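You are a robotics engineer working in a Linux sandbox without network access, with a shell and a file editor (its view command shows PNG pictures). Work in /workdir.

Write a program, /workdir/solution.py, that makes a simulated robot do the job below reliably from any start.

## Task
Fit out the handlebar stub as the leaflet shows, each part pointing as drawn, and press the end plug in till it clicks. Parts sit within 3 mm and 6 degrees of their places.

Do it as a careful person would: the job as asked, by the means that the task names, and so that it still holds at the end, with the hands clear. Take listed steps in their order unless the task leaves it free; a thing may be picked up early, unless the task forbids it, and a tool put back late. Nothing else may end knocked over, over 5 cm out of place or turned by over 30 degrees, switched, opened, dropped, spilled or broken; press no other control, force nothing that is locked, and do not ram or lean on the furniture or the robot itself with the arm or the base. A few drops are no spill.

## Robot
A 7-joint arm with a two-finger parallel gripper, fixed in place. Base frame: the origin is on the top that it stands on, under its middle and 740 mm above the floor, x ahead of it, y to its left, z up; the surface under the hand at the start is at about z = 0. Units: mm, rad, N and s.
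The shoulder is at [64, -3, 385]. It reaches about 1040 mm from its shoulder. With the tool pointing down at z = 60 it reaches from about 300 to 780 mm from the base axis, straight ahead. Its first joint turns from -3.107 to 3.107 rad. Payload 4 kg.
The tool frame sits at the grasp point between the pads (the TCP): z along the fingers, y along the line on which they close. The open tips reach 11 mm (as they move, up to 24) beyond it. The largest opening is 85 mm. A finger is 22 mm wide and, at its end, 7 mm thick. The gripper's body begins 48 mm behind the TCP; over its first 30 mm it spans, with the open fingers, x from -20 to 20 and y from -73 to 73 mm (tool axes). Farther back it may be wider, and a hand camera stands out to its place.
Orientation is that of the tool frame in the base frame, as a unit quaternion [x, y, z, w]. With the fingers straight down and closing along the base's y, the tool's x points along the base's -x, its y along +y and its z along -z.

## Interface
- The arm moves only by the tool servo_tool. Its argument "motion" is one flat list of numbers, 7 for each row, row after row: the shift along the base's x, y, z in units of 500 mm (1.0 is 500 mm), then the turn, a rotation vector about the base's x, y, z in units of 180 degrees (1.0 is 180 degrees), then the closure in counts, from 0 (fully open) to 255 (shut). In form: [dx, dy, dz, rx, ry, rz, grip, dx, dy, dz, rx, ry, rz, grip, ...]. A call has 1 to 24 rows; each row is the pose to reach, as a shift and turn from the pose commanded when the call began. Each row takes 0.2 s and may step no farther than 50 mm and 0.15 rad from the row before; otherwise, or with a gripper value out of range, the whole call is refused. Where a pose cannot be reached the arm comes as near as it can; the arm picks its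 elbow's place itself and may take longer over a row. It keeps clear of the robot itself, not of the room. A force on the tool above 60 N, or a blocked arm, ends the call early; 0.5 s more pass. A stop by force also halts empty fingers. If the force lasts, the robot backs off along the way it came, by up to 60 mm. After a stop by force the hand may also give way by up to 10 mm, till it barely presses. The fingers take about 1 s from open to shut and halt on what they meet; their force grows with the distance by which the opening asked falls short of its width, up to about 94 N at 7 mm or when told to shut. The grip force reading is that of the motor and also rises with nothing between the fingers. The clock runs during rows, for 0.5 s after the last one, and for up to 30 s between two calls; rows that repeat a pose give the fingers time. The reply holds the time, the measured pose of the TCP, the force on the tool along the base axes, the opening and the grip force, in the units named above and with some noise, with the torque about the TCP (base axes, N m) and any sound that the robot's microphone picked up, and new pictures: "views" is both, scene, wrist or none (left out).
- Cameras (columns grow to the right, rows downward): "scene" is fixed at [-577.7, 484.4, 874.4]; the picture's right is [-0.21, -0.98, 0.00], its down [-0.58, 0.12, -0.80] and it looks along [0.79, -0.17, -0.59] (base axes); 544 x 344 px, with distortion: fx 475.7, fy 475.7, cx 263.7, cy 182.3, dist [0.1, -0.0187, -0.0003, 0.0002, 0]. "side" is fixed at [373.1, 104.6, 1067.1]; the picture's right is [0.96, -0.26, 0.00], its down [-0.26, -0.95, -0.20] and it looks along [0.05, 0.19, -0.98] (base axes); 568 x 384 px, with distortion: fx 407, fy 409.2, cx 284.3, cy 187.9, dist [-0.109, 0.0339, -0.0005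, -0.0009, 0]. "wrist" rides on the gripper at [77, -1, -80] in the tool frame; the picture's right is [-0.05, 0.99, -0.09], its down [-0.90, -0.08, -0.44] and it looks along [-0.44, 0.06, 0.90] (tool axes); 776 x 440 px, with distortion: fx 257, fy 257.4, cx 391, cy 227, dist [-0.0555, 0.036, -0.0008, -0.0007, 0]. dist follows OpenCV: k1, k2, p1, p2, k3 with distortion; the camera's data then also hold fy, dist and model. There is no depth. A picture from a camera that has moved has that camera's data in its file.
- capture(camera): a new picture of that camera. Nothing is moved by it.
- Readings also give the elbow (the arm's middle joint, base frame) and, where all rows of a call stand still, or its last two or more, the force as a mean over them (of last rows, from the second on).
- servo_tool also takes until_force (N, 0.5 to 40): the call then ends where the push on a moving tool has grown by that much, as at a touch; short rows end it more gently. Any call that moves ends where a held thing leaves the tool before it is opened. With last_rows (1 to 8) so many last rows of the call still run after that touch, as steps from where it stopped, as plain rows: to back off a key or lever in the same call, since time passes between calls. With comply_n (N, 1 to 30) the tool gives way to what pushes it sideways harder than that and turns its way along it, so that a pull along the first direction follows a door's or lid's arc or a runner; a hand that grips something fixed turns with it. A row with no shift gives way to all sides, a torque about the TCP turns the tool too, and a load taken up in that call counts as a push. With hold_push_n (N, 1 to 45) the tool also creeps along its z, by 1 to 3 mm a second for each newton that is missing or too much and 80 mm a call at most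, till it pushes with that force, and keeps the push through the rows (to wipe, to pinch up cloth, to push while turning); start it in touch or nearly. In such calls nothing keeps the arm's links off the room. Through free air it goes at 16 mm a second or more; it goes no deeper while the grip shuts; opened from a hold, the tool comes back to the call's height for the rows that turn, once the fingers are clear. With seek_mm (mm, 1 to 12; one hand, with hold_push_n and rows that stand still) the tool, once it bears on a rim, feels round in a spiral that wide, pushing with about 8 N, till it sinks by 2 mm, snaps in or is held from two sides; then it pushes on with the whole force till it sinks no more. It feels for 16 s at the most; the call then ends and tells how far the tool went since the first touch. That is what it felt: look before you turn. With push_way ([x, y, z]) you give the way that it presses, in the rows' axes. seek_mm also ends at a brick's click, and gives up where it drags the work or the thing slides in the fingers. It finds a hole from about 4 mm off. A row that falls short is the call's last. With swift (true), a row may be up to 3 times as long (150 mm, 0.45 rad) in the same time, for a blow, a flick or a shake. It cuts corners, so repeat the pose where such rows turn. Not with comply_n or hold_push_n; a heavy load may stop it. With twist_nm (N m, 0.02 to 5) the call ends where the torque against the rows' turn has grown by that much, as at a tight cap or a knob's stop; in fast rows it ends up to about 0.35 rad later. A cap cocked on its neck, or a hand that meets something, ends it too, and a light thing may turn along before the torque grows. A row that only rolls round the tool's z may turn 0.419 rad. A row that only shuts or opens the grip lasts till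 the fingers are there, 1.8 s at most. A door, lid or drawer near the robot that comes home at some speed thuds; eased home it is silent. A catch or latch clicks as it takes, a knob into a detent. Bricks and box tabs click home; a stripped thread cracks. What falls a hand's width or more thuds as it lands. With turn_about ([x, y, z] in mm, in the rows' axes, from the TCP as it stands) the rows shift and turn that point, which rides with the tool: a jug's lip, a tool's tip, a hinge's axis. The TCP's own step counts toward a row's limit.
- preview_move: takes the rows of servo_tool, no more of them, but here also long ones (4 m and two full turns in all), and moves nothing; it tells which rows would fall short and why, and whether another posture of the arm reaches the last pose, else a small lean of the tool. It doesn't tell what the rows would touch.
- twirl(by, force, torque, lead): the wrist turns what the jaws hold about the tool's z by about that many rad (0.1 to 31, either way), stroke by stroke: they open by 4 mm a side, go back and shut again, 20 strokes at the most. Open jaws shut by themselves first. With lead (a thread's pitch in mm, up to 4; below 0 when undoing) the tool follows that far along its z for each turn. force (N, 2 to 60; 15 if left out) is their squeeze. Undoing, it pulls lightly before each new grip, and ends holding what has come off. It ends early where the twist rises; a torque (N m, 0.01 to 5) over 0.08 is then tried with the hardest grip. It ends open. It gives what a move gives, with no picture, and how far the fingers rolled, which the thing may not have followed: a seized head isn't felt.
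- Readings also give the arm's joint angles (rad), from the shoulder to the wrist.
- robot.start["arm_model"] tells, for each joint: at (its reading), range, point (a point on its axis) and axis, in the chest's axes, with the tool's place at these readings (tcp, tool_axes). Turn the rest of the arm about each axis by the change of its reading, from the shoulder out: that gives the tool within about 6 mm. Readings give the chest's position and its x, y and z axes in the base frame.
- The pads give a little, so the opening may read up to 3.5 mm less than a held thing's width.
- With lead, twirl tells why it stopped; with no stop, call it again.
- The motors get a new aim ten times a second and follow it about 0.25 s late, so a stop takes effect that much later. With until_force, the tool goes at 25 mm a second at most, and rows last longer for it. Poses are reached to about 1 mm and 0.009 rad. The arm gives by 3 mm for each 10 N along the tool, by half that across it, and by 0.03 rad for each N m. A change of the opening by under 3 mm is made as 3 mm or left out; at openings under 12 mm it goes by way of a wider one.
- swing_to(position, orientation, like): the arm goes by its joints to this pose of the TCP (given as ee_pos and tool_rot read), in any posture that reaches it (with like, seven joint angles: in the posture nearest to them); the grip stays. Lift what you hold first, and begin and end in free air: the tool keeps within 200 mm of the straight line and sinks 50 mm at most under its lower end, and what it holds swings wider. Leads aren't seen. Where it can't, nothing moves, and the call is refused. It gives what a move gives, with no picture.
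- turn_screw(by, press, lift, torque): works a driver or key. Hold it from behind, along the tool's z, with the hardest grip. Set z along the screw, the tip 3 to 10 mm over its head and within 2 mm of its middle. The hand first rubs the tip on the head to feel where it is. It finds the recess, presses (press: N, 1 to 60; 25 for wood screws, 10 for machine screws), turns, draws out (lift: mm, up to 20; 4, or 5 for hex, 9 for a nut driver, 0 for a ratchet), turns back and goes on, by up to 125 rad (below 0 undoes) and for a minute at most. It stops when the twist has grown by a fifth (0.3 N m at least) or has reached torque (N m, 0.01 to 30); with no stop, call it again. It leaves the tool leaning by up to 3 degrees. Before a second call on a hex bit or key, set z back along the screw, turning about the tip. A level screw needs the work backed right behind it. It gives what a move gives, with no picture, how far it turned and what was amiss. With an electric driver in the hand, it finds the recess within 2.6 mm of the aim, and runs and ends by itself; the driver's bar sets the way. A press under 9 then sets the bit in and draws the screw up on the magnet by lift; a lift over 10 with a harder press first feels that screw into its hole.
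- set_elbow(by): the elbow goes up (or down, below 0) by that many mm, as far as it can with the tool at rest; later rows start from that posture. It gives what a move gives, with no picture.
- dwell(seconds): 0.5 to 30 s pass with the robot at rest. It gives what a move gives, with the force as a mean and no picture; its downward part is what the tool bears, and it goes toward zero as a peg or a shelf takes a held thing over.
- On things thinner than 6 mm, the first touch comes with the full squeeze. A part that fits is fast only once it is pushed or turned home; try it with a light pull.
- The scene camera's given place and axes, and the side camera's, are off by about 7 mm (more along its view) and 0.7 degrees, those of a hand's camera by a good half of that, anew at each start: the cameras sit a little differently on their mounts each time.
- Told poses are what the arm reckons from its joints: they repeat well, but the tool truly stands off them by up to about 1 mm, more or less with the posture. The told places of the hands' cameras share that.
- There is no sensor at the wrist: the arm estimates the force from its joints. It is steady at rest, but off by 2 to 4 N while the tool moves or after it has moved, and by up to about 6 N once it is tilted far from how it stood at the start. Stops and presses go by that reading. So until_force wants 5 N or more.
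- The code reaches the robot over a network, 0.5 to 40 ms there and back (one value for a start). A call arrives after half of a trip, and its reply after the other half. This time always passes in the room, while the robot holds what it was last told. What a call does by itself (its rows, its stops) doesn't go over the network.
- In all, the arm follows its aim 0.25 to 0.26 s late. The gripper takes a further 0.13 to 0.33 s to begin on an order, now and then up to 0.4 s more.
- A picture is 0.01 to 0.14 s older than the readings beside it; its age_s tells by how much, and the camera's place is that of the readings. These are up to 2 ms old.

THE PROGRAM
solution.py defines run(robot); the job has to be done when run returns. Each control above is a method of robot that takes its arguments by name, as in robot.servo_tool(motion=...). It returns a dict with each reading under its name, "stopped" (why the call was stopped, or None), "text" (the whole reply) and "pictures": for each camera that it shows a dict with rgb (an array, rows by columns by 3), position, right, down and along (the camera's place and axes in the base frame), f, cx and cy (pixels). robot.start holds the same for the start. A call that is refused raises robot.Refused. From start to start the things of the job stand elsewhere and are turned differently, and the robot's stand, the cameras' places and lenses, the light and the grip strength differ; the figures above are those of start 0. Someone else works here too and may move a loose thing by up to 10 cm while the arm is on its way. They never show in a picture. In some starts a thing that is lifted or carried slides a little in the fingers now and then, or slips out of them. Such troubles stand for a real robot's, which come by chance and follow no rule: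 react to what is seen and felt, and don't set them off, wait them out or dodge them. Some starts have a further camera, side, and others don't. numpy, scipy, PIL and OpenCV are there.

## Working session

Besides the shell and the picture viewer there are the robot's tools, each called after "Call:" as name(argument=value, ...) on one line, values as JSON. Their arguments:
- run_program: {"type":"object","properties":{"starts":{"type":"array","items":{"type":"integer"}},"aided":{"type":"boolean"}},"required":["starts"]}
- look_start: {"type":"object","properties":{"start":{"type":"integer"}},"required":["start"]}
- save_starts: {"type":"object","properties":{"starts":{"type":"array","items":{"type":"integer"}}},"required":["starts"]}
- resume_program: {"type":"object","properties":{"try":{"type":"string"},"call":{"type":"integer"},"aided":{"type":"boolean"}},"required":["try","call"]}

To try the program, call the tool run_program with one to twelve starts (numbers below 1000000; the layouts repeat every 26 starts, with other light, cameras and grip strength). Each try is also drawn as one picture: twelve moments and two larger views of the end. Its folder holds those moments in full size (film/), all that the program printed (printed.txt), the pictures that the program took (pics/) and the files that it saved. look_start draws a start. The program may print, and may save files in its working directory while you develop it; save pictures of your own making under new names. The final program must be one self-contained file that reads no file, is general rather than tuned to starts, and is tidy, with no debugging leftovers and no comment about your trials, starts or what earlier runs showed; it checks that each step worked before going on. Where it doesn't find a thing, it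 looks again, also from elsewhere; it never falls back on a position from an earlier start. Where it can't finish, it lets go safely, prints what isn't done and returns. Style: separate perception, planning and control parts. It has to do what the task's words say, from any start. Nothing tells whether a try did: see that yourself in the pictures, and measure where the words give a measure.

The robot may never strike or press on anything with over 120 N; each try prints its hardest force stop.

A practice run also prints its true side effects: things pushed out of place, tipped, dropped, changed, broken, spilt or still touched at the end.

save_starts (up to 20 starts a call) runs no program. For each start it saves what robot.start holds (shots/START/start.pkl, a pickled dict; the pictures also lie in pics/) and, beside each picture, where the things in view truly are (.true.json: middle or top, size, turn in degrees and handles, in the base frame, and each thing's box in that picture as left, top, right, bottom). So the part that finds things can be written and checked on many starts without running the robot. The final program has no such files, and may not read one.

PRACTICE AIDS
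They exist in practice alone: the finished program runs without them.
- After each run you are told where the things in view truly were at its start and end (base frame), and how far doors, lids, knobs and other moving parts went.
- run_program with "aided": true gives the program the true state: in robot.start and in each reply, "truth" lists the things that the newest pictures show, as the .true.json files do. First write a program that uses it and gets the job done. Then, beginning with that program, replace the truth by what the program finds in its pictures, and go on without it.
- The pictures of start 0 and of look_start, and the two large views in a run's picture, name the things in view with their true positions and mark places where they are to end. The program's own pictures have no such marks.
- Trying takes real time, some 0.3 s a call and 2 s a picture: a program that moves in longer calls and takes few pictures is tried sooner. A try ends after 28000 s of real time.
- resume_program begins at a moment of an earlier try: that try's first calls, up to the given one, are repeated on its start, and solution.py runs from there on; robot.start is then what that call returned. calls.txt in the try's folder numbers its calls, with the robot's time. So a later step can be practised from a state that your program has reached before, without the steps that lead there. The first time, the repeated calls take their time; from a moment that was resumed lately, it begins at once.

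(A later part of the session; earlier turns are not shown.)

```bash
cd /workdir; ls; wc -l src/*; cat build.sh; cat src/p_job.py
```

```text
build.sh
dev
pics
runs
shots
solution.py
src
start0
v
   448 src/a_geometry.py
   232 src/b_models.py
   231 src/c_vision.py
   148 src/d_find.py
    46 src/e_relief.py
   230 src/f_scene.py
   563 src/h_plan.py
   137 src/m_control.py
   476 src/p_job.py
    68 src/z_debug.py
  2579 total
#!/bin/bash
cd /workdir; cat src/[a-z]_*.py > dev/sol.py; cat src/[a-y]_*.py > dev/final.py
if [ "$1" = final ]; then cp dev/final.py solution.py; else cp dev/sol.py solution.py; fi


# =============================================================================
# The job
# =============================================================================

MOST_STEPS = 24
MOST_IMPASSES = 3
MOST_CORRECTIONS = 5
MOST_OFFERS = 5

# By how much the fingers fall short of a part's width: as a rule, so that a soft part stays
# round enough for the tube, and where a soft part isn't felt at that.
FIRM_SQUEEZE = 7
LIGHT_SQUEEZES = (3.6, 3.0, 4.2, 2.4)
HARDER_SQUEEZES = (8.5, 13, 18)


@dataclass
class Hold:
    """A part in the fingers, the way by which it was taken, and how often it may still
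    be offered to the tube before it is set down and taken anew."""

    part: Part
    grasp: Grasp
    source: Access
    offers: int

    @property
    def squashed(self):
        return self.part.kind.soft and not self.grasp.by_wall


class Job:
    """Fits the parts one after the other, checking each step."""

    def __init__(self, robot):
        self.arm = Arm(robot)
        self.scene = self.hand = None
        self.target = self.way = self.hold = None
        self.stack_checked, self.impasses = True, 0
        self.shunned, self.corrected = [], []
        self.light_squeezes = cycle(LIGHT_SQUEEZES)

    def planner(self, tight=False):
        return Planner(self.scene, self.hand, self.arm.kinematics, self.shunned, tight)

    # Looking round

    def views_from(self, poses):
        self.arm.spread(OPENINGS[-1])
        views = []
        for pose in poses:
            try:
                self.arm.swing(pose)
                views.append(self.arm.look())
            except Hindered:
                continue
        return views

    def survey(self):
        arm, kinematics = self.arm, self.arm.kinematics
        spots = spot_stub_feet([View(p, Mount()) for p in arm.reading["pictures"].values()])
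        ahead = [520 * heading(bearing(arm.pose.p) + a * DEG) for a in (0, -35, 35, -70, 70)]
        for place in [*spots[:3], *ahead]:
            views = self.views_from(viewpoints(kinematics, place, FIRST_LOOKS))
            stub = find_stub(views, place) if views else None
            if stub:
                views = self.views_from(viewpoints(kinematics, stub.pose.p, SURVEY)) or views
                self.scene = Scene(stub, views)
                self.hand = Hand(views[0].hand.pose.inverse() @ views[0].pose)
                return
        raise Setback("the stub wasn't found")

    def look_round(self, place):
        planner = self.planner()
        poses = [pose for pose in viewpoints(self.arm.kinematics, place, SEARCH)
                 if planner.over_relief([pose.shifted(-40 * Z)], OPENINGS[-1])]
        views = self.views_from(poses)
        if views:
            self.scene.find_missing(views)

    def look_for(self, parts):
        """Looks for what has left its place, and farther round if none of the parts is
        known. Returns those that are."""
        scene = self.scene
        while scene.lost_at:
            place = scene.lost_at.pop()
            if scene.missing:
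                self.look_round(place)
        for offset in [0 * Z] + [230 * heading(a * DEG) for a in range(20 * self.impasses, 360, 60)]:
            if not any(part.body for part in parts):
                self.look_round(scene.stub.pose.p + offset)
        if not any(part.body for part in parts):
            raise Impasse("it wasn't found")
        return [part for part in parts if part.body]

    def check_stack(self):
        place = self.scene.stub.pose.p + self.scene.stack[-1].kind.height / 2 * Z
        views = self.views_from(viewpoints(self.arm.kinematics, place, INSPECTION))
        if not views:
            raise Setback("the stub couldn't be looked at")
        self.scene.check_stack(views)
        self.stack_checked = True

    # Moving along a planned way

    def enter(self, way):
        self.withdraw()
        self.target = way.poses[0]
        self.arm.swing(way.poses[-1])
        self.way = way

    def stretch_to(self, rise):
        poses = self.way.poses
        return self.way.stretch(self.arm.height, min(poses[0].p[2] + rise, poses[-1].p[2]))

    def sink_to(self, height, force=10, step=4):
        """Goes straight down. Tells whether it ended early at a touch."""
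        return self.arm.feel([self.arm.aim.shifted((height - self.arm.aim.p[2]) * Z)], force, step)

    def withdraw(self):
        if self.way:
            way = self.way.passing(self.arm.pose)
            *poses, top = way.stretch(self.arm.height, way.poses[-1].p[2])
            self.arm.reach([*poses, self.arm.kinematics.drawn_in(top)], 15)
            if self.arm.height < top.p[2] - 15:
                raise Hindered("the hand didn't come clear")
            self.way = None

    # Taking, carrying and letting go

    def approach(self, part, way):
        """Brings the open fingers round a part, looking at it on the way down. Returns the last view."""
        arm, scene, views, missing = self.arm, self.scene, [], self.scene.missing
        part.body = way.body
        play = ON_STUB if part in scene.stack else STANDING if part.upright else LYING
        self.enter(way)
        arm.spread(way.opening)
        for rise in (200, 100, 40, 0):
            if rise >= 100 and play is not ON_STUB:
                arm.move(self.stretch_to(rise))
            elif arm.feel(self.stretch_to(rise)) and arm.height > self.way.poses[0].p[2] + 2.5:
                raise Hindered("the hand met something on its way down")
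            view, before = arm.look(), part.body
            if rise >= 100:
                scene.watch(view)
            if part.body and not scene.follow(part, [view], play, earlier=views) and play is not ON_STUB:
                scene.forget(part)
            if scene.missing != missing or part.body.distance_moved(way.body) > 7:
                raise Setback("things aren't where they were")
            views = [view] if part.body.distance_moved(before) > 3 else [*views, view]
            self.way = way.ending_at(part.body.pose @ way.grasp.tool)
        if arm.pose.distance(self.way.poses[0], 0) > (0.7 if way.grasp.by_wall else 2):
            arm.feel(self.way.poses[:1])
        return view

    def squeezes(self, move):
        if not move.part.kind.soft or move.picking.grasp.by_wall:
            return [FIRM_SQUEEZE]
        return [next(self.light_squeezes) if move.purpose is Purpose.MOUNT else FIRM_SQUEEZE, *HARDER_SQUEEZES]

    def take(self, move):
        arm, part, way = self.arm, move.part, move.picking
        view = self.approach(part, way)
        if not arm.grip(way.grasp.width, self.squeezes(move)):
            arm.spread(way.opening)
            if part not in self.scene.stack:
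                self.scene.forget(part)
            raise Hindered("the fingers didn't get hold of it")
        across = arm.pose.R[:, 1]
        centred = part.body.pose.shifted(across * (across @ (arm.pose.p - self.way.poses[0].p)))
        self.hold = Hold(part, replace(way.grasp, tool=centred.inverse() @ arm.pose), way,
                         MOST_OFFERS * (move.purpose is Purpose.MOUNT))
        if way.grasp.by_wall:
            self.confirm_shape(view)

    def confirm_shape(self, before):
        """Lets go of a part that has lost the outline that it had in the view before."""
        part, view = self.hold.part, self.arm.look()
        standing, others = part.body, self.scene.bodies(part)
        self.check_held(view)
        if support(part.body, [view], others) < 0.75 * support(standing, [before], others):
            self.let_go()
            part.body, part.misfits = standing, part.misfits + 1
            raise Setback("it doesn't stay round when it is taken by its wall")

    def track_held(self):
        part = self.hold.part
        part.body = part.body.at(self.arm.pose @ self.hold.grasp.tool.inverse())
        return part

    def check_held(self, view):
        """Sees how the part sits in the fingers. Tells whether it was made out."""
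        part, grasp, tool = self.track_held(), self.hold.grasp, self.arm.pose
        if self.hold.squashed:
            share = min(1, (self.arm.opening + 0.9) / grasp.width)
            part.body = replace(part.body, shape=part.kind.shape.flattened(grasp.tool.R[:, 1], share))
        seen = self.scene.follow(part, [view], BY_WALL if grasp.by_wall else IN_HAND, tool @ PAD_MIDDLE)
        part.body = replace(part.body, shape=part.kind.shape)
        self.hold.grasp = replace(grasp, tool=part.body.pose.inverse() @ tool)
        return seen

    def keep_to(self, way, offset=0):
        """Fits the way to the grasp as it now is, unless that needs a new plan."""
        tool = way.body.pose @ self.hold.grasp.tool
        higher = np.clip(tool.p[2] - way.poses[0].p[2], 0, 30)
        if tool.distance(way.poses[0].shifted(higher * Z), 100) > 7:
            raise Setback("it slid in the fingers")
        self.way = way.ending_at(tool.shifted(offset))

    def let_go(self):
        part, self.hold = self.track_held(), None
        self.arm.spread(self.way.opening)
        return part

    def touch_down(self, sure):
        """Lowers the held part onto the top and lets it go. Unless it is sure to stand
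        where the way leads, it is to be looked for."""
        arm, way, grasp = self.arm, self.way, self.hold.grasp
        early = arm.feel(self.stretch_to(3)) or arm.feel(self.stretch_to(-1), 6, 0.5)
        sure = sure and not (early and arm.height > way.poses[0].p[2] + 3)
        part = self.let_go()
        if sure and part.upright:
            part.body = way.body
        else:
            part.tried += (grasp,)
            self.scene.forget(part)

    def set_down(self, way):
        """Puts the held part on the top by a planned way, else back where it was."""
        self.enter(way or self.hold.source)
        sure = way and self.check_held(self.arm.look())
        if sure:
            self.keep_to(way)
        self.arm.move(self.stretch_to(100))
        self.touch_down(sure)

    def drag(self, way):
        """Draws the held part just over the top to where the way leads."""
        arm = self.arm
        self.way, self.target = way, way.poses[0]
        if arm.feel([arm.aim.shifted(6 * Z), way.poses[0].shifted(6 * Z)], 12, 5):
            raise Hindered("it met something on the top")
        self.touch_down(True)

    # Fitting

    def confirm_hold(self, view):
        if not self.check_held(view):
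            self.hold.offers = 0
            raise Setback("it isn't in the fingers as it was taken")

    def line_up(self, way):
        """Holds the part just over the tube. Returns the tool's height as they meet."""
        arm, scene = self.arm, self.scene
        rim = scene.tube_top[2] - way.body.corners[:, 2].min()
        self.enter(way)
        for gap in (35, 5):
            arm.move(self.stretch_to(rim + gap), 12)
            view = arm.look()
            self.confirm_hold(view)
            self.keep_to(way, scene.tube_offset(view))
        arm.move(self.stretch_to(rim + 4), 3)
        return self.way.poses[0].p[2] + rim

    def thread_on(self, rim):
        """Gets the held part onto the tube's end."""
        arm, force = self.arm, 15 if self.hold.part.kind is PLUG else 9
        if self.sink_to(rim - 8, force, 0.8) and arm.height > rim - 3.5:
            arm.press(force, 3, seek_mm=4)
        self.confirm_hold(arm.look())

    def coax_on(self, rim):
        """Wrings a squashed part on the tube's end till the tube opens its bore. That spreads
        the fingers; till then the part slides up between them."""
        arm, hold = self.arm, self.hold
        hold.offers = 0
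        self.sink_to(rim - 1, 9, 0.8)
        for _ in range(4):
            opened = arm.opening > hold.grasp.width - 1.6
            arm.wring(self.scene.tube_top, 2.5)
            if opened:
                hold.offers = MOST_OFFERS // 2
                return self.thread_on(arm.height + 2)
        self.confirm_hold(arm.look())

    def uncock(self):
        """Frees a part that jams on the tube: a soft one by wringing it, another by raising
        the side on which it is held."""
        arm, bore = self.arm, self.track_held().body.pose.p
        if self.hold.part.kind.soft:
            for depth in (5, 7):
                arm.wring(self.scene.tube_top, depth)
        else:
            hinge = unit(np.cross(arm.pose.p - bore, Z))
            arm.trace([arm.pose.turned(turn(hinge * 2 * DEG), bore)], 3)

    def lower(self, body):
        """Brings the held part down the tube and lets it go just over the body's place,
        since a push would turn the loose parts below."""
        arm = self.arm
        for _ in range(4):
            end = arm.height + body.pose.p[2] - self.track_held().body.pose.p[2]
            if arm.height < end + 4 or not self.sink_to(end + 3, 12) or arm.height < end + 20:
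                self.leave_on_stub(self.let_go())
                return
            self.uncock()
        self.hold.offers = 0
        raise Setback("it stuck on the tube")

    def leave_on_stub(self, part):
        if part not in self.scene.stack:
            self.scene.stack.append(part)
        part.body, self.stack_checked = self.scene.seat(part), False

    def mount(self, way):
        self.hold.offers -= 1
        part, rim = self.hold.part, self.line_up(way)
        flat = self.hold.squashed and self.arm.opening < self.hold.grasp.width - 1.6
        (self.coax_on if flat else self.thread_on)(rim)
        if not self.scene.on_tube(part.body) or part.body.axis[2] < np.cos(6 * DEG):
            part.misfits += not self.hold.offers
            raise Setback("it didn't go onto the tube")
        self.lower(way.body)

    def straighten(self, way):
        """Turns the held part round the tube to where the way leads. A soft one that only
        hung on the tube's end is put on anew."""
        start, grasp = self.track_held().body.pose, self.hold.grasp
        end = Pose(way.body.pose.R, np.append(way.body.pose.p[:2], start.p[2] + 1))
        self.arm.feel([start.toward(end, share) @ grasp.tool for share in np.linspace(0.2, 1, 5)], 12)
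        self.way = way
        if self.hold.part.kind.soft and start.p[2] > self.scene.tube_top[2] - 10:
            self.hold.offers = MOST_OFFERS
            self.mount(way)
        else:
            self.lower(way.body)

    def carry_out(self, move):
        if move.purpose is Purpose.STRAIGHTEN:
            self.corrected.append(move.part)
            self.stack_checked = False
        self.take(move)
        {Purpose.MOUNT: self.mount, Purpose.SHIFT: self.set_down, Purpose.DRAG: self.drag,
         Purpose.STRAIGHTEN: self.straighten}[move.purpose](move.placing)

    def deliver(self):
        """Goes on with a part that is still held after a setback."""
        hold, planner = self.hold, self.planner()
        way = planner.mounting(hold.part, hold.grasp) if hold.offers else None
        if way and not way.blockers:
            self.mount(way)
        else:
            hold.offers = 0
            self.set_down(planner.setting_down(hold.part, hold.grasp))

    def press_plug(self):
        """Presses on the plug's cap with the tips of the shut fingers."""
        arm, plug = self.arm, self.scene.stack[-1]
        above = viewpoints(arm.kinematics, self.scene.stub.pose.p, STRAIGHT_DOWN)[0]
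        home = Pose(above.R, self.scene.seat(plug).point(8 * Z) + finger_reach(0) * Z)
        self.enter(Access(plug.body, None, 0, [home, above], 0, []))
        arm.spread(0)
        self.stack_checked = False
        self.sink_to(home.p[2] + 16)
        self.sink_to(home.p[2] - 2, 8, 1)
        for force in (25, 45):
            if not arm.clicked:
                arm.press(force, 8)
        while not arm.clicked and arm.load < 52 and arm.height > home.p[2] - 3 and not arm.reading["stopped"]:
            arm.servo([arm.aim.shifted(-1.5 * Z)] * 2)
        if not arm.clicked:
            raise Impasse("the plug didn't click")

    # The order of things

    def recover(self):
        """Takes note of a part that has slipped out, and brings the hand up. A part that
        won't come off the tube is left on it."""
        arm, scene = self.arm, self.scene
        if self.hold and self.hold.squashed:
            arm.grip(self.hold.grasp.width, HARDER_SQUEEZES)
        if self.hold and not arm.gripping:
            self.hold.part.misfits += self.hold.grasp.by_wall
            part, self.hold = self.track_held(), None
            if part in scene.stack or part in scene.due and scene.off_tube(part.body) < 8:
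                self.leave_on_stub(part)
            else:
                scene.forget(part)
                self.stack_checked = not scene.stack
            if self.way:
                arm.spread(self.way.opening)
        try:
            self.withdraw()
        except Hindered:
            if self.hold and scene.on_tube(self.track_held().body):
                self.leave_on_stub(self.let_go())
            raise

    def correction(self):
        """The move that sets the lowest crooked part straight, or None."""
        moves = (self.planner().straightening(part) for part in self.scene.stack
                 if not self.scene.sits_well(part) and self.corrected.count(part) < MOST_CORRECTIONS)
        return next(filter(None, moves), None)

    def step(self, count):
        """Does the next thing toward having so many parts fitted. Tells whether they are."""
        scene = self.scene
        self.recover()
        if self.hold:
            self.deliver()
            return False
        if not self.stack_checked:
            self.check_stack()
        move = self.correction()
        if not move and len(scene.stack) < count:
            parts = self.look_for(scene.due)
            move = self.planner().next_move(parts) or self.planner(tight=True).next_move(parts)
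            if not move:
                self.shunned.clear()
                parts[0].misfits += 1
                scene.forget(parts[0])
                raise Impasse("the hand has no way to it")
        if move:
            self.carry_out(move)
        elif count == len(LEAFLET_ORDER) and not self.arm.clicked:
            self.press_plug()
        else:
            return True
        return False

    def fit(self, count):
        self.shunned, self.impasses, self.arm.heard = [], 0, ""
        for _ in range(MOST_STEPS):
            try:
                if self.step(count):
                    return
            except Setback as setback:
                print(f"Step {count}, {LEAFLET_ORDER[count - 1].name}: {setback}.")
                if isinstance(setback, Hindered) and self.target:
                    self.shunned.append(self.target)
                self.impasses += isinstance(setback, Impasse)
                if self.impasses == MOST_IMPASSES:
                    break
        raise Setback("too many tries failed")

    def stand_down(self):
        """Puts down what is still held and brings the hand clear."""
        for _ in range(MOST_OFFERS):
            try:
                self.recover()
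                if self.hold:
                    self.hold.offers = 0
                    self.deliver()
            except Setback as setback:
                print(f"Letting go: {setback}.")

    def run(self):
        done = 0
        try:
            self.survey()
            while done < len(LEAFLET_ORDER):
                self.fit(done + 1)
                done += 1
        except Setback as setback:
            print(f"Stopped: {setback}.")
            self.stand_down()
        faults = [f"the {part.kind.name} doesn't seem to sit as drawn"
                  for part in (self.scene.stack[:done] if done else []) if not self.scene.sits_well(part)]
        faults += [f"the {kind.name} isn't fitted" for kind in LEAFLET_ORDER[done:]]
        print(f"Not done: {'; '.join(faults)}." if faults else "All parts are fitted and the plug has clicked.")


def run(robot):
    Job(robot).run()
```

```bash
cd /workdir; cat src/h_plan.py; cat src/m_control.py
```

```text
# =============================================================================
# Planning
# =============================================================================

def tool_turn(yaw, lean=0.0):
    """The tool pointing down with its camera toward yaw; a lean lowers the camera."""
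    return turn(Z * yaw) @ turn(Y * lean) @ np.diag([1.0, -1.0, -1.0])


class Kinematics:
    """The arm's postures with the elbow up."""

    def __init__(self, start):
        model = start["arm_model"]
        chest = Pose(np.transpose(start["chest axes"]), start["chest position"])
        self.known = np.array(model["at"])
        self.limits = np.array(model["range"])
        self.pivots, self.axes = chest(model["point"]), unit(model["axis"]) @ chest.R.T
        self.tool = chest @ Pose(Rotation.from_matrix(model["tool_axes"]).as_matrix().T, model["tcp"])
        self.stretched, pivots, axes = self.forward(np.zeros(7))
        self.senses = np.sign(axes[:, 1] + axes[:, 2])
        self.shoulder = np.append(pivots[0, :2], pivots[1, 2])
        self.sideways = pivots[5, 1] - pivots[0, 1]
        self.upper, self.fore, self.hand = np.diff([*pivots[1::2, 2], self.stretched.p[2]])
        self.spans = (abs(self.upper + self.fore * np.exp(1j * (self.limits[3, 1] - 0.04))),
                      self.upper + self.fore - 11)

    def forward(self, joints):
        """The tool's pose, and each joint's pivot and axis."""
        moved, pivots, axes = Pose(), [], []
        for pivot, axis, angle in zip(self.pivots, self.axes, joints - self.known):
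            pivots.append(moved(pivot))
            axes.append(moved.R @ axis)
            moved = moved @ Pose().turned(turn(axis * angle), pivot)
        return moved @ self.tool, np.array(pivots), np.array(axes)

    def wrist(self, tool):
        """The wrist's place from the shoulder."""
        return tool((0, 0, -self.hand)) - self.shoulder

    def reaches(self, tool):
        wrist = self.wrist(tool)
        return np.hypot(*wrist[:2]) > 150 and self.spans[0] < np.linalg.norm(wrist) < self.spans[1]

    def drawn_in(self, tool):
        """The tool's pose, drawn toward the robot as far as it takes to reach it."""
        wrist = self.wrist(tool)
        excess = np.hypot(*wrist[:2]) - np.sqrt((self.spans[1] - 1) ** 2 - wrist[2] ** 2)
        return tool.shifted(-max(excess, 0) * heading(bearing(wrist)))

    def posture(self, tool, near=None):
        """Joint angles for a pose in reach, continuing those of a pose nearby."""
        wrist = self.wrist(tool)
        radius = np.hypot(*wrist[:2])
        out = np.sqrt(radius ** 2 - self.sideways ** 2)
        waist = bearing(wrist) - np.arcsin(self.sideways / radius)
        elbow = np.arccos(np.clip((out ** 2 + wrist[2] ** 2 - self.upper ** 2 - self.fore ** 2)
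                                  / (2 * self.upper * self.fore), -1, 1))
        lift = np.arctan2(out, wrist[2]) - np.arctan2(
            self.fore * np.sin(elbow), self.upper + self.fore * np.cos(elbow))
        rest = (turn(Z * waist) @ turn(Y * (lift + elbow))).T @ tool.R @ self.stretched.R.T
        joints = self.senses * [waist, lift, 0, elbow, np.arctan2(rest[1, 2], rest[0, 2]),
                                angle_between(rest[:, 2], Z), np.arctan2(rest[2, 1], -rest[2, 0])]
        near = np.zeros(7) if near is None else near
        if abs(wrap(joints[4] - near[4])) > np.pi / 2 + abs(joints[5]):
            joints[4:] = joints[4] + np.pi, -joints[5], joints[6] + np.pi
        return near + wrap(joints - near)

    def legs(self, joints, tool):
        """Poses and postures that lead from the joints to the tool's pose without sinking."""
        start = self.forward(joints)[0]
        low, high = (self.limits + (0.02, -0.02)).T
        end, legs = np.clip(self.posture(tool), low, high), []
        for share in np.linspace(0, 1, 2 + int(np.abs(end - joints).max()))[1:-1]:
            posture = joints + share * (end - joints)
            pose = self.forward(posture)[0]
            tilt = angle_between(pose.R[2], start.R[2] + share * (tool.R[2] - start.R[2]))
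            height = start.toward(tool, share).p[2] + 80 * tilt
            raised = self.posture(self.drawn_in(pose.shifted((height - pose.p[2]) * Z)), posture)
            raised[5] = min(raised[5], high[5] - 0.05)
            legs.append((self.forward(raised)[0], posture))
        return legs + [(tool, end)]

    def strain(self, joints):
        """Grows from 0 as joints come near their ends and the upper arm near the robot's
        mast; over 1 the other joints can't make up for it."""
        upper_arm = np.linspace(self.shoulder, self.forward(joints)[1][3], 20)[:, :2]
        crowding = max(0, 140 - np.linalg.norm(upper_arm - MAST, axis=1).min()) / 60
        joints = joints.copy()
        if abs(joints[5]) < 0.25:
            joints[4], joints[6] = 0, joints[4] + joints[6]
        room = np.minimum(joints - self.limits[:, 0], self.limits[:, 1] - joints)
        return crowding + max(0, 0.7 - 2 * room[[4, 6]].min(), 1.2 - 6 * room[[0, 1, 5]].min())


# Looks at a place: the camera's side (degrees from the far one), how far out and how high.
FIRST_LOOKS = ((150, 100, 400), (90, 60, 400))
SURVEY = ((150, 160, 345), (120, 15, 300), (90, 160, 345), (30, 160, 345), (0, 15, 300),
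          (-30, 160, 345), (-90, 160, 345), (-120, 15, 300), (-150, 160, 345))
SEARCH = ((135, 70, 330), (45, 70, 330), (-45, 70, 330), (-135, 70, 330))
INSPECTION = ((150, 80, 305), (30, 80, 305), (-90, 80, 305))
STRAIGHT_DOWN = ((90, 0, 305), (-90, 0, 305), (0, 0, 305))


def viewpoints(kinematics, place, looks):
    """The tool's poses for those of the looks that the arm can take."""
    poses = []
    for side, out, height in looks:
        yaw = bearing(place - kinematics.shoulder) + side * DEG
        tool = Pose(tool_turn(yaw, -out / 16 * DEG), place + out * heading(yaw) + height * Z)
        poses.append(kinematics.drawn_in(tool))
    return [p for p in poses if kinematics.reaches(p) and kinematics.strain(kinematics.posture(p)) < 1]


LEANS = range(-55, 46, 5)


@dataclass(frozen=True, eq=False)
class Grasp:
    """The tool's pose in a part's frame. Grasps of one family mount a part alike."""

    tool: Pose
    width: float
    cost: float = 0.0
    family: tuple = ()
    by_wall: bool = False

    @property
    def spot(self):
        return self.tool(PAD_MIDDLE.p)


def pinching_pose(centre, width, depth, yaw, lean, spot=0):
    """The tool's pose with the centre at a spot of the pads' breadth at its height."""
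    side, slope = (1 if lean >= 0 else -1), max(np.tan(abs(lean)), 1e-6)
    far = max(-depth / slope, depth * slope - PAD_WIDTH / np.cos(lean))
    corner = centre - depth * Z - side * np.interp(spot, (-1, 1), (far, depth * slope)) * heading(yaw)
    rotation = tool_turn(yaw, lean)
    return Pose(rotation, corner - rotation @ (side * PAD_WIDTH / 2, 0, finger_reach(width)))


@lru_cache(16)
def grasps_of(kind, scale):
    """All grasps of an upright part, the best first."""
    found = [Grasp(pinching_pose(np.multiply(p.centre, scale), p.width * scale,
                                 (p.depth + 1.5) * scale - 1.5, yaw * DEG, lean * DEG, spot),
                   p.width * scale, p.cost + abs(lean - p.lean) / (50 if lean > 0 else 35) + abs(spot),
                   (p, lean, 0 if kind.round else yaw, spot))
             for p in kind.pinches for yaw in p.yaws for lean in LEANS for spot in p.spots]
    return sorted(found, key=lambda grasp: grasp.cost)


@lru_cache(16)
def wall_grasps(kind, scale):
    """All grasps of an upright sleeve with the corner of one pad in its bore, the best first."""
    chord, found = 14 * scale, []
    inner, outer = np.sqrt((BORE * scale) ** 2 - chord ** 2 / 4), kind.shape.solids[0].radius * scale
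    for lean, side, yaw in lattice((45, 35, 25, -25, -35, -45), (-90, 90), ALL_YAWS).reshape(-1, 3):
        centre = kind.height * scale * Z + (inner + outer) / 2 * heading(yaw + side * DEG)
        tool = pinching_pose(centre, outer - inner, chord * np.sin(2 * abs(lean) * DEG) / 2, yaw, lean * DEG)
        found.append(Grasp(tool, outer - inner, (45 - abs(lean)) / 40 + (lean < 0), (lean, side), True))
    return sorted(found, key=lambda grasp: grasp.cost)


def fallen_grasps(kind, body):
    """All grasps of a part that lies on another face."""
    up, floor, found = body.pose.R[2], body.corners[:, 2].min(), []
    waists = [waist for solid in kind.shape.solids for waist in solid.waists(up)]
    for i, (centre, across, width) in enumerate([*waists, *kind.spans]):
        if abs(across @ up) < 0.3 and 8 < width < 60:
            cost = np.linalg.norm(centre - kind.shape.middle) / 40 if i < len(waists) else -1
            cost += 2 * (abs(across @ up) > 0.15)
            centre, width = body.point(centre), width * body.scale
            for side, lean, spot in lattice((-90, 90), LEANS, (0, -0.5, 0.5)).reshape(-1, 3):
                tool = body.pose.inverse() @ pinching_pose(
                    centre, width, min(centre[2] - floor - 0.8, 8),
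                    bearing(body.pose.R @ across) + side * DEG, lean * DEG, spot)
                if kind.reversible and tool.R[2, 2] > 0:
                    tool = kind.reversal(body.scale) @ tool
                found.append(Grasp(tool, width, cost + abs(lean) / 100 + abs(spot), (*centre, side, spot)))
    return found


def rough_grasps(body):
    """Grasps from all sides that are good enough to draw a body over the top, the best first."""
    floor, found = body.corners[:, 2].min(), []
    for centre in [body.point(solid.ball[0]) for solid in body.shape.solids if solid.ball[1] > 12]:
        for spot, lean, yaw in lattice((0, -0.7, 0.7), LEANS[::2], ALL_YAWS).reshape(-1, 3):
            tool = pinching_pose(centre, 30, min(centre[2] - floor - 0.8, 8), yaw, lean * DEG, spot)
            x, y, z = tool.local(body.skin).T
            between = y[(np.abs(x) < PAD_WIDTH / 2 + 1) & (z < finger_reach(30) + 1)]
            width = np.ptp(between) if len(between) else 0
            if 8 < width < 65:
                tool = tool @ Pose(p=(between.min() + width / 2) * Y)
                found.append(Grasp(body.pose.inverse() @ tool, width,
                                   max(0, width - 33) / 8 + abs(lean) / 60 + 2 * abs(spot)))
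    return sorted(found, key=lambda grasp: grasp.cost)


@dataclass(frozen=True)
class Release:
    """How a part is let go over the origin of a level top, and how it then comes to lie."""

    held: Pose
    lying: Pose
    cost: float


def best_release(kind, scale, grasp, hand):
    """The release that leaves a part most nearly upright after the shortest fall."""
    shape, away, best = kind.shape, -grasp.tool.R[:, 2], None
    middle, axis = shape.middle * scale, unit(np.cross(away, Z))
    pieces = [(middle - grasp.tool(piece.corners), distance) for spare in (0, 9)
              for piece, distance in hand.pieces(round(grasp.width + spare))]
    for tilt in np.arange(0, angle_between(away, Z) + DEG, 5 * DEG):
        held = turn(axis * tilt)
        height = max(shape.standing_height(held[2]) * scale + 0.3,
                     *[(arms @ held[2]).max() + distance for arms, distance in pieces])
        fall = height - shape.standing_height(held[2]) * scale
        if best is None or best.cost > 0.3 + fall / 4:
            rest = max((shape.settled(*turn(axis * (tilt + doubt))[2].round(2)) for doubt in (0, 10 * DEG)),
                       key=kind.tilt) if tilt else Z
            rest = Z if rest[2] > 0.99 else rest
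            low = shape.standing_height(rest) * scale + 0.3
            best = cheapest([best, Release(
                Pose(held, height * Z) @ Pose(p=-middle),
                Pose(turn_onto(held @ rest, Z) @ held, low * Z) @ Pose(p=-middle),
                0.3 * (tilt > 0) + fall / 4 + (height - low) / 12 + 4 * kind.tilt(rest))])
    return best


@dataclass(eq=False)
class Access:
    """A way for the hand to a body: poses from the grasp up to where the arm may swing."""

    body: Body
    grasp: Grasp
    opening: float
    poses: list
    cost: float
    blockers: list

    def stretch(self, start, end):
        """The poses on the way from one height of the tool to another."""
        x, y, z = np.transpose([pose.p for pose in self.poses])
        passed = sorted(z[(z - start) * (z - end) < 0], reverse=bool(end < start))
        return [Pose(self.poses[0].R, (np.interp(h, z, x), np.interp(h, z, y), h))
                for h in (*passed, end)]

    def in_grasp(self, grasp):
        return replace(self, grasp=grasp, body=self.body.at(self.poses[0] @ grasp.tool.inverse()))

    def ending_at(self, tool):
        return replace(self, poses=[tool.shifted(pose.p - self.poses[0].p) for pose in self.poses])

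    def passing(self, tool):
        on_way, = self.stretch(tool.p[2], tool.p[2])
        return self.ending_at(tool.shifted(self.poses[0].p - on_way.p))


Purpose = Enum("Purpose", "MOUNT SHIFT DRAG STRAIGHTEN")


@dataclass
class Move:
    """Which part to take next, how to take it and how to put it on the stub or the top."""

    purpose: Purpose
    part: Part
    picking: Access
    placing: Access

    @property
    def cost(self):
        return self.picking.cost + self.placing.cost


def cheapest(options):
    return min(filter(None, options), key=lambda option: option.cost, default=None)


class Planner:
    """Chooses grasps and ways for the hand in the scene as it stands. A tight planner
    keeps no margin from the things that aren't modelled."""

    BLOCKED = 4.0

    def __init__(self, scene, hand, kinematics, shunned=(), tight=False):
        self.scene, self.hand, self.kinematics, self.shunned = scene, hand, kinematics, shunned
        margin = ndimage.minimum_filter if tight else ndimage.maximum_filter
        self.heights = margin(scene.relief.heights(scene.bodies()), 3)
        self.scale, self.swing_level = scene.stub.scale, scene.tube_top[2] + 70
        self.known_sites = {}

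    def way_up(self, tool, body, straight, aside):
        """Poses from the tool's up to the swing level, or None if some are out of reach."""
        poses = [tool] + ([tool.shifted(aside + 50 * Z)] if aside.any() else [])
        rise = self.swing_level - min(body.corners[:, 2].min(), tool.p[2] - 22)
        high = tool.shifted(aside + rise * Z)
        if not self.kinematics.reaches(high):
            poses.append(tool.shifted(aside + straight * Z))
        poses.append(self.kinematics.drawn_in(high))
        return poses if all(map(self.kinematics.reaches, poses)) else None

    def arm_strain(self, poses):
        """The strain on the way down, and more than 1 if the forearm nears the stub."""
        joints, strain = None, 0
        for share in (0, 0.4, 0.7, 1):
            place = poses[-1].p + share * (poses[0].p - poses[-1].p)
            joints = self.kinematics.posture(Pose(poses[0].R, place), joints)
            strain = max(strain, self.kinematics.strain(joints))
        pivots = self.kinematics.forward(joints)[1]
< truncated lines 315-404 >
...rt.kind.slides:
            for yaw in yaws or (ALL_YAWS if part.kind.round else [0]):
                if best is None or best.cost > cost + 0.25:
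                    body = seat.at(seat.pose @ Pose(turn(Z * yaw), slide * Z))
                    found = self.access(part, body, grasp, on_stub=True)
                    best = cheapest([best, found and replace(found, cost=found.cost + cost)])
        return best

    def mountings(self, part):
        """The ways to mount a part in its better grasps, the best first. A soft one is
        taken by its wall and across by turns, till it goes on."""
        ways, found = {}, []
        grasps = wall_grasps if part.kind.soft and part.misfits % 2 == 0 else grasps_of
        for grasp in grasps(part.kind, self.scale):
            if all(grasp.cost < way.grasp.cost + way.cost + 0.5 for way in found):
                if grasp.family not in ways:
                    ways[grasp.family] = self.mounting(part, grasp)
                if ways[grasp.family]:
                    found.append(ways[grasp.family].in_grasp(grasp))
        return sorted(found, key=lambda way: way.grasp.cost + way.cost)

    def release(self, part, grasp):
        return best_release(part.kind, self.scale, grasp, self.hand)

    def righting_grasps(self, part, body):
        """The grasps of a fallen part, first those in which it can best be stood up.
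        Spots at which that has been tried before come later."""
        def cost(grasp):
            tries = sum(np.linalg.norm(grasp.spot - other.spot) < 15 for other in part.tried)
            return grasp.cost + self.release(part, grasp).cost + tries

        return sorted((replace(grasp, cost=cost(grasp)) for grasp in fallen_grasps(part.kind, body)),
                      key=lambda grasp: grasp.cost)

    def handiness(self, part):
        """How free and easy to reach each place on the top is; 0 where there is no room."""
        scene, relief = self.scene, self.scene.relief
        free = np.isinf(self.heights)
        for body in scene.bodies(part) + [scene.seat(p) for p in scene.parts] + [ROBOT_STAND]:
            free[relief.index(body.skin)] = False
        radius = np.linalg.norm((relief.places - self.kinematics.shoulder)[..., :2], axis=2)
        room = relief.depth_in(free & relief.nearby)
        return (200 + np.minimum(room, 110 + room / 5) - np.abs(radius - 510) / 4) * (room > 35)

    def roomy_places(self, part):
        """Places on the top for a part, the handiest first, and one near where it is."""
        places, score = self.scene.relief.places, self.handiness(part)
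        peaks = (score == ndimage.maximum_filter(score, 11)) & (score > 0)
        near = (score - np.linalg.norm(places - part.body.middle, axis=2)).argmax()
        found = [*places[peaks][np.argsort(-score[peaks])[:5]], places.reshape(-1, 3)[near]]
        return [(x, y, self.scene.level) for x, y, _ in found]

    def sites(self, part, lying):
        """Level frames on the top for a part that will lie so, each with the cost of
        taking it from there as the next move needs, the best first."""
        body, wanted, found = part.body.at(lying), {}, []
        upright = part.kind.stands(lying)
        for grasp in ([way.grasp for way in self.mountings(part)] if upright
                      else self.righting_grasps(part, body)):
            wanted.setdefault(grasp.family, grasp)
        for rank, place in enumerate(self.roomy_places(part)):
            frames = [Pose(turn(Z * yaw), place) for yaw in ALL_YAWS[::2]]
            ways = [cheapest(self.access(part, body.at(frame @ lying), grasp)
                             for grasp in list(wanted.values())[:3]) for frame in frames]
            ways = [cheapest(ways)] * len(ways) if part.kind.round and upright else ways
            found += [((way.cost if way else self.BLOCKED) + rank / 10, frame)
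                      for way, frame in zip(ways, frames)]
        return sorted(found, key=lambda option: option[0])

    def track_is_free(self, part, picking, end):
        """Whether a part that was taken so can go just over the top to the tool's end pose."""
        kinematics, relief, start = self.kinematics, self.scene.relief, picking.poses[0]
        joints, width = kinematics.posture(start, kinematics.posture(picking.poses[-1])), picking.grasp.width
        for i, share in enumerate(np.linspace(0, 1, 2 + int(start.distance(end, 100) / 15))[1:]):
            tool = start.toward(end, share)
            body, joints = part.body.at(tool @ picking.grasp.tool.inverse()), kinematics.posture(tool, joints)
            if (not kinematics.reaches(tool) or kinematics.strain(joints) > 0.7
                    or not self.over_relief([tool], width)
                    or i > 1 and np.isfinite(self.heights[relief.index(body.skin)]).any()
                    or any(self.clearance([tool, tool], width, other, body) < min(2 * i, 5)
                           for other in self.scene.bodies(part) + [ROBOT_STAND])):
                return False
        return True

    def setting_down(self, part, grasp, drawn_from=None):
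        """The best way to put a held part on the top, or None. A part that is drawn from
        where it was taken needs a free track."""
        release, best = self.release(part, grasp), None
        key = (part, *release.lying.R.round(1).ravel())
        if key not in self.known_sites:
            self.known_sites[key] = self.sites(part, release.lying)
        for cost, frame in self.known_sites[key]:
            body = part.body.at(frame @ release.held)
            if cost < (best.cost if best else 2 if drawn_from else np.inf) and body.distance_moved(part.body) > 25:
                way = self.access(part, body, grasp, aslant=not part.kind.stands(release.held))
                if way and not way.blockers and (not drawn_from or self.track_is_free(part, drawn_from, way.poses[0])):
                    best = cheapest([best, replace(way, cost=way.cost + cost)])
        return best

    def shifting(self, part, waiting=()):
        """A move that brings a part to a better place or stands it up, or first shifts
        one that is in its way."""
        pickings = []
        for grasp in (grasps_of(part.kind, self.scale) if part.upright
                      else self.righting_grasps(part, part.body)):
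            if sum(way.cost < grasp.cost + 0.2 for way in pickings) < 6:
                way = self.picking(part, grasp)
                if way and not set(way.blockers) & set(waiting):
                    pickings.append(way)
        pickings.sort(key=lambda way: way.cost)
        free, best = [way for way in pickings if not way.blockers][:8], None
        for purpose in [Purpose.DRAG] * bool(part.upright) + [Purpose.SHIFT]:
            moves = (Move(purpose, part, way, self.setting_down(part, way.grasp, purpose is Purpose.DRAG and way))
                     for way in free)
            best = best or cheapest(move for move in moves if move.placing)
        for blocker in dict.fromkeys(p for way in pickings for p in way.blockers):
            best = best or self.shifting(blocker, (*waiting, part))
        return best or self.dragging(part)

    def dragging(self, part):
        """A move that draws a part out of a spot where it can't be taken, or None."""
        body = part.body
        shifts = np.array([0 * Z] + [far * heading(yaw) for far in (60, 120) for yaw in ALL_YAWS[::2]])
        scores = self.handiness(part)[self.scene.relief.index(body.middle + shifts)]
        shifts = [shifts[i] for i in np.argsort(-scores) if scores[i] > scores[0] + 10]
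        for picking in (self.access(part, body, grasp) for grasp in rough_grasps(body) if shifts):
            for shift in shifts if picking and not picking.blockers else ():
                placing = self.access(part, body.at(body.pose.shifted(shift)), picking.grasp)
                if placing and not placing.blockers and self.track_is_free(part, picking, placing.poses[0]):
                    return Move(Purpose.DRAG, part, picking, placing)
        return None

    def straightening(self, part):
        """A move that turns a fitted part toward its seat and brings it down, or None."""
        yaw = self.scene.yaw_on_stub(part.body)
        yaw -= 0 if part.kind.round else np.clip(yaw, -40 * DEG, 40 * DEG)
        for grasp in grasps_of(part.kind, self.scale):
            picking = self.access(part, part.body, grasp, on_stub=True)
            placing = picking and self.mounting(part, grasp, [yaw])
            if placing and not picking.blockers + placing.blockers:
                return Move(Purpose.STRAIGHTEN, part, picking, placing)
        return None

    def next_move(self, parts):
        """The move that brings one of these like parts nearer to being fitted, or None."""
        placings, best = self.mountings(parts[0]), None
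        if not placings:
            return None
        if placings[0].blockers:
            return self.shifting(placings[0].blockers[0])
        for placing in placings:
            for part in parts:
                promising = not best or placing.grasp.cost + placing.cost < best.cost
                if part.upright and promising and not placing.blockers:
                    picking = self.picking(part, placing.grasp)
                    if picking and not picking.blockers:
                        best = cheapest([best, Move(Purpose.MOUNT, part, picking, placing)])
        for part in parts:
            best = best or self.shifting(part)
        return best


# =============================================================================
# Control
# =============================================================================

SHUT = 1.5


class Setback(Exception):
    """A step didn't work; it may be tried again."""


class Hindered(Setback):
    """The arm didn't get where it was sent."""


class Impasse(Setback):
    """A setback that a further try seldom mends."""


class Arm:
    """Moves the arm and the fingers, and takes the pictures."""

    def __init__(self, robot):
        self.robot, self.reading = robot, robot.start
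        self.kinematics, self.mount = Kinematics(robot.start), Mount()
        self.aim, self.asked_opening = self.pose, OPENINGS[-1]
        self.gripping, self.heard = False, ""

    @property
    def pose(self):
        return Pose(Rotation.from_quat(self.reading["tool_rot"]).as_matrix(),
                    self.reading["ee_pos"])

    @property
    def height(self):
        return self.reading["ee_pos"][2]

    @property
    def opening(self):
        return self.reading["grip_width"]

    @property
    def load(self):
        return self.reading["wrist_force"][2]

    @property
    def clicked(self):
        return "snap" in self.heard or "click" in self.heard

    def call(self, control, aim, **arguments):
        """Runs a control that ends at the aim. Tells whether it got there."""
        try:
            self.reading = getattr(self.robot, control)(**arguments)
        except self.robot.Refused as refusal:
            raise Hindered(f"a move was refused ({refusal})") from None
        self.heard += str(self.reading.get("heard", ""))
        arrived = not self.reading["stopped"] and self.pose.distance(aim, 60) < 3
        self.aim = aim if arrived else self.pose
        if self.gripping and (self.reading["grip_force"] < 0.4 or self.opening < SHUT):
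            self.gripping = False
            raise Setback("it slipped out of the fingers")
        return arrived

    def servo(self, rows, views="none", **options):
        closure = round(np.interp(self.asked_opening, OPENINGS, COUNTS))
        motion = [[*shift / 500, *spin / np.pi, closure] for shift, spin in map(self.aim.gap, rows)]
        return self.call("servo_tool", rows[-1], motion=np.ravel(motion).tolist(), views=views,
                         **options)

    def trace(self, poses, step, **options):
        """Goes through the poses in straight lines. Tells whether nothing stopped it."""
        rows = []
        for a, b in zip([self.aim, *poses], poses):
            count = int(a.distance(b, 250) / step) + 1
            rows += [a.toward(b, (i + 1) / count) for i in range(count)]
        return all(self.servo(rows[i:i + 24], **options) for i in range(0, len(rows), 24))

    def reach(self, poses, step):
        """Goes through the poses, and makes up for ending short. Tells whether it got there."""
        return self.trace(poses, step) or not self.reading["stopped"] and self.trace(poses[-1:], 10)

    def move(self, poses, step=25):
        if not self.reach(poses, step):
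            raise Hindered("the arm didn't reach a pose")

    def feel(self, poses, force=10, step=4):
        """Goes slowly through the poses. Tells whether it ended early at a touch."""
        for _ in range(5):
            if self.trace(poses, step, until_force=force):
                return False
            before, poses = self.pose, poses[-1:]
            if self.trace(poses, step, until_force=force):
                return False
            if self.pose.distance(before, 0) < 3:
                break
        return True

    def swing(self, tool):
        for pose, joints in self.kinematics.legs(np.array(self.reading["joint angles"]), tool):
            try:
                self.call("swing_to", pose, position=pose.p.tolist(), like=joints.tolist(),
                          orientation=Rotation.from_matrix(pose.R).as_quat().tolist())
            except Hindered:
                self.trace([pose], 20)
            if self.reading["stopped"] or self.pose.distance(pose, 60) > 12:
                raise Hindered("a swing didn't reach its end")

    def spread(self, opening):
        self.gripping, self.asked_opening = False, opening
        if not self.servo([self.aim] * 3):
            self.servo([self.aim] * 3)

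    def grip(self, width, squeezes):
        """Squeezes a thing by one amount after the other till it is held. Tells whether it is."""
        for squeeze in squeezes:
            if not self.gripping:
                self.spread(width - squeeze)
                self.gripping = self.reading["grip_force"] > 1.1 and SHUT < self.opening < width + 4
        return self.gripping

    def wring(self, centre, depth):
        """Sinks by a depth while turning to and fro round the vertical through a centre."""
        sways = 7.5 * DEG * np.array([1, 2, 1, 0, -1, -2, -1, 0])
        self.servo([self.aim.turned(turn(Z * sway), centre).shifted(-depth * i / len(sways) * Z)
                    for i, sway in enumerate(sways, 1)])

    def press(self, force, rows, **options):
        """Pushes straight down with the force, from where the tool stands."""
        self.servo([self.aim] * rows, hold_push_n=force, push_way=[0, 0, -1], **options)
        self.aim = self.pose

    def look(self):
        self.servo([self.aim], views="wrist")
        return View(self.reading["pictures"]["wrist"], self.mount,
                    hand_in_sight(self.pose, self.opening))
```

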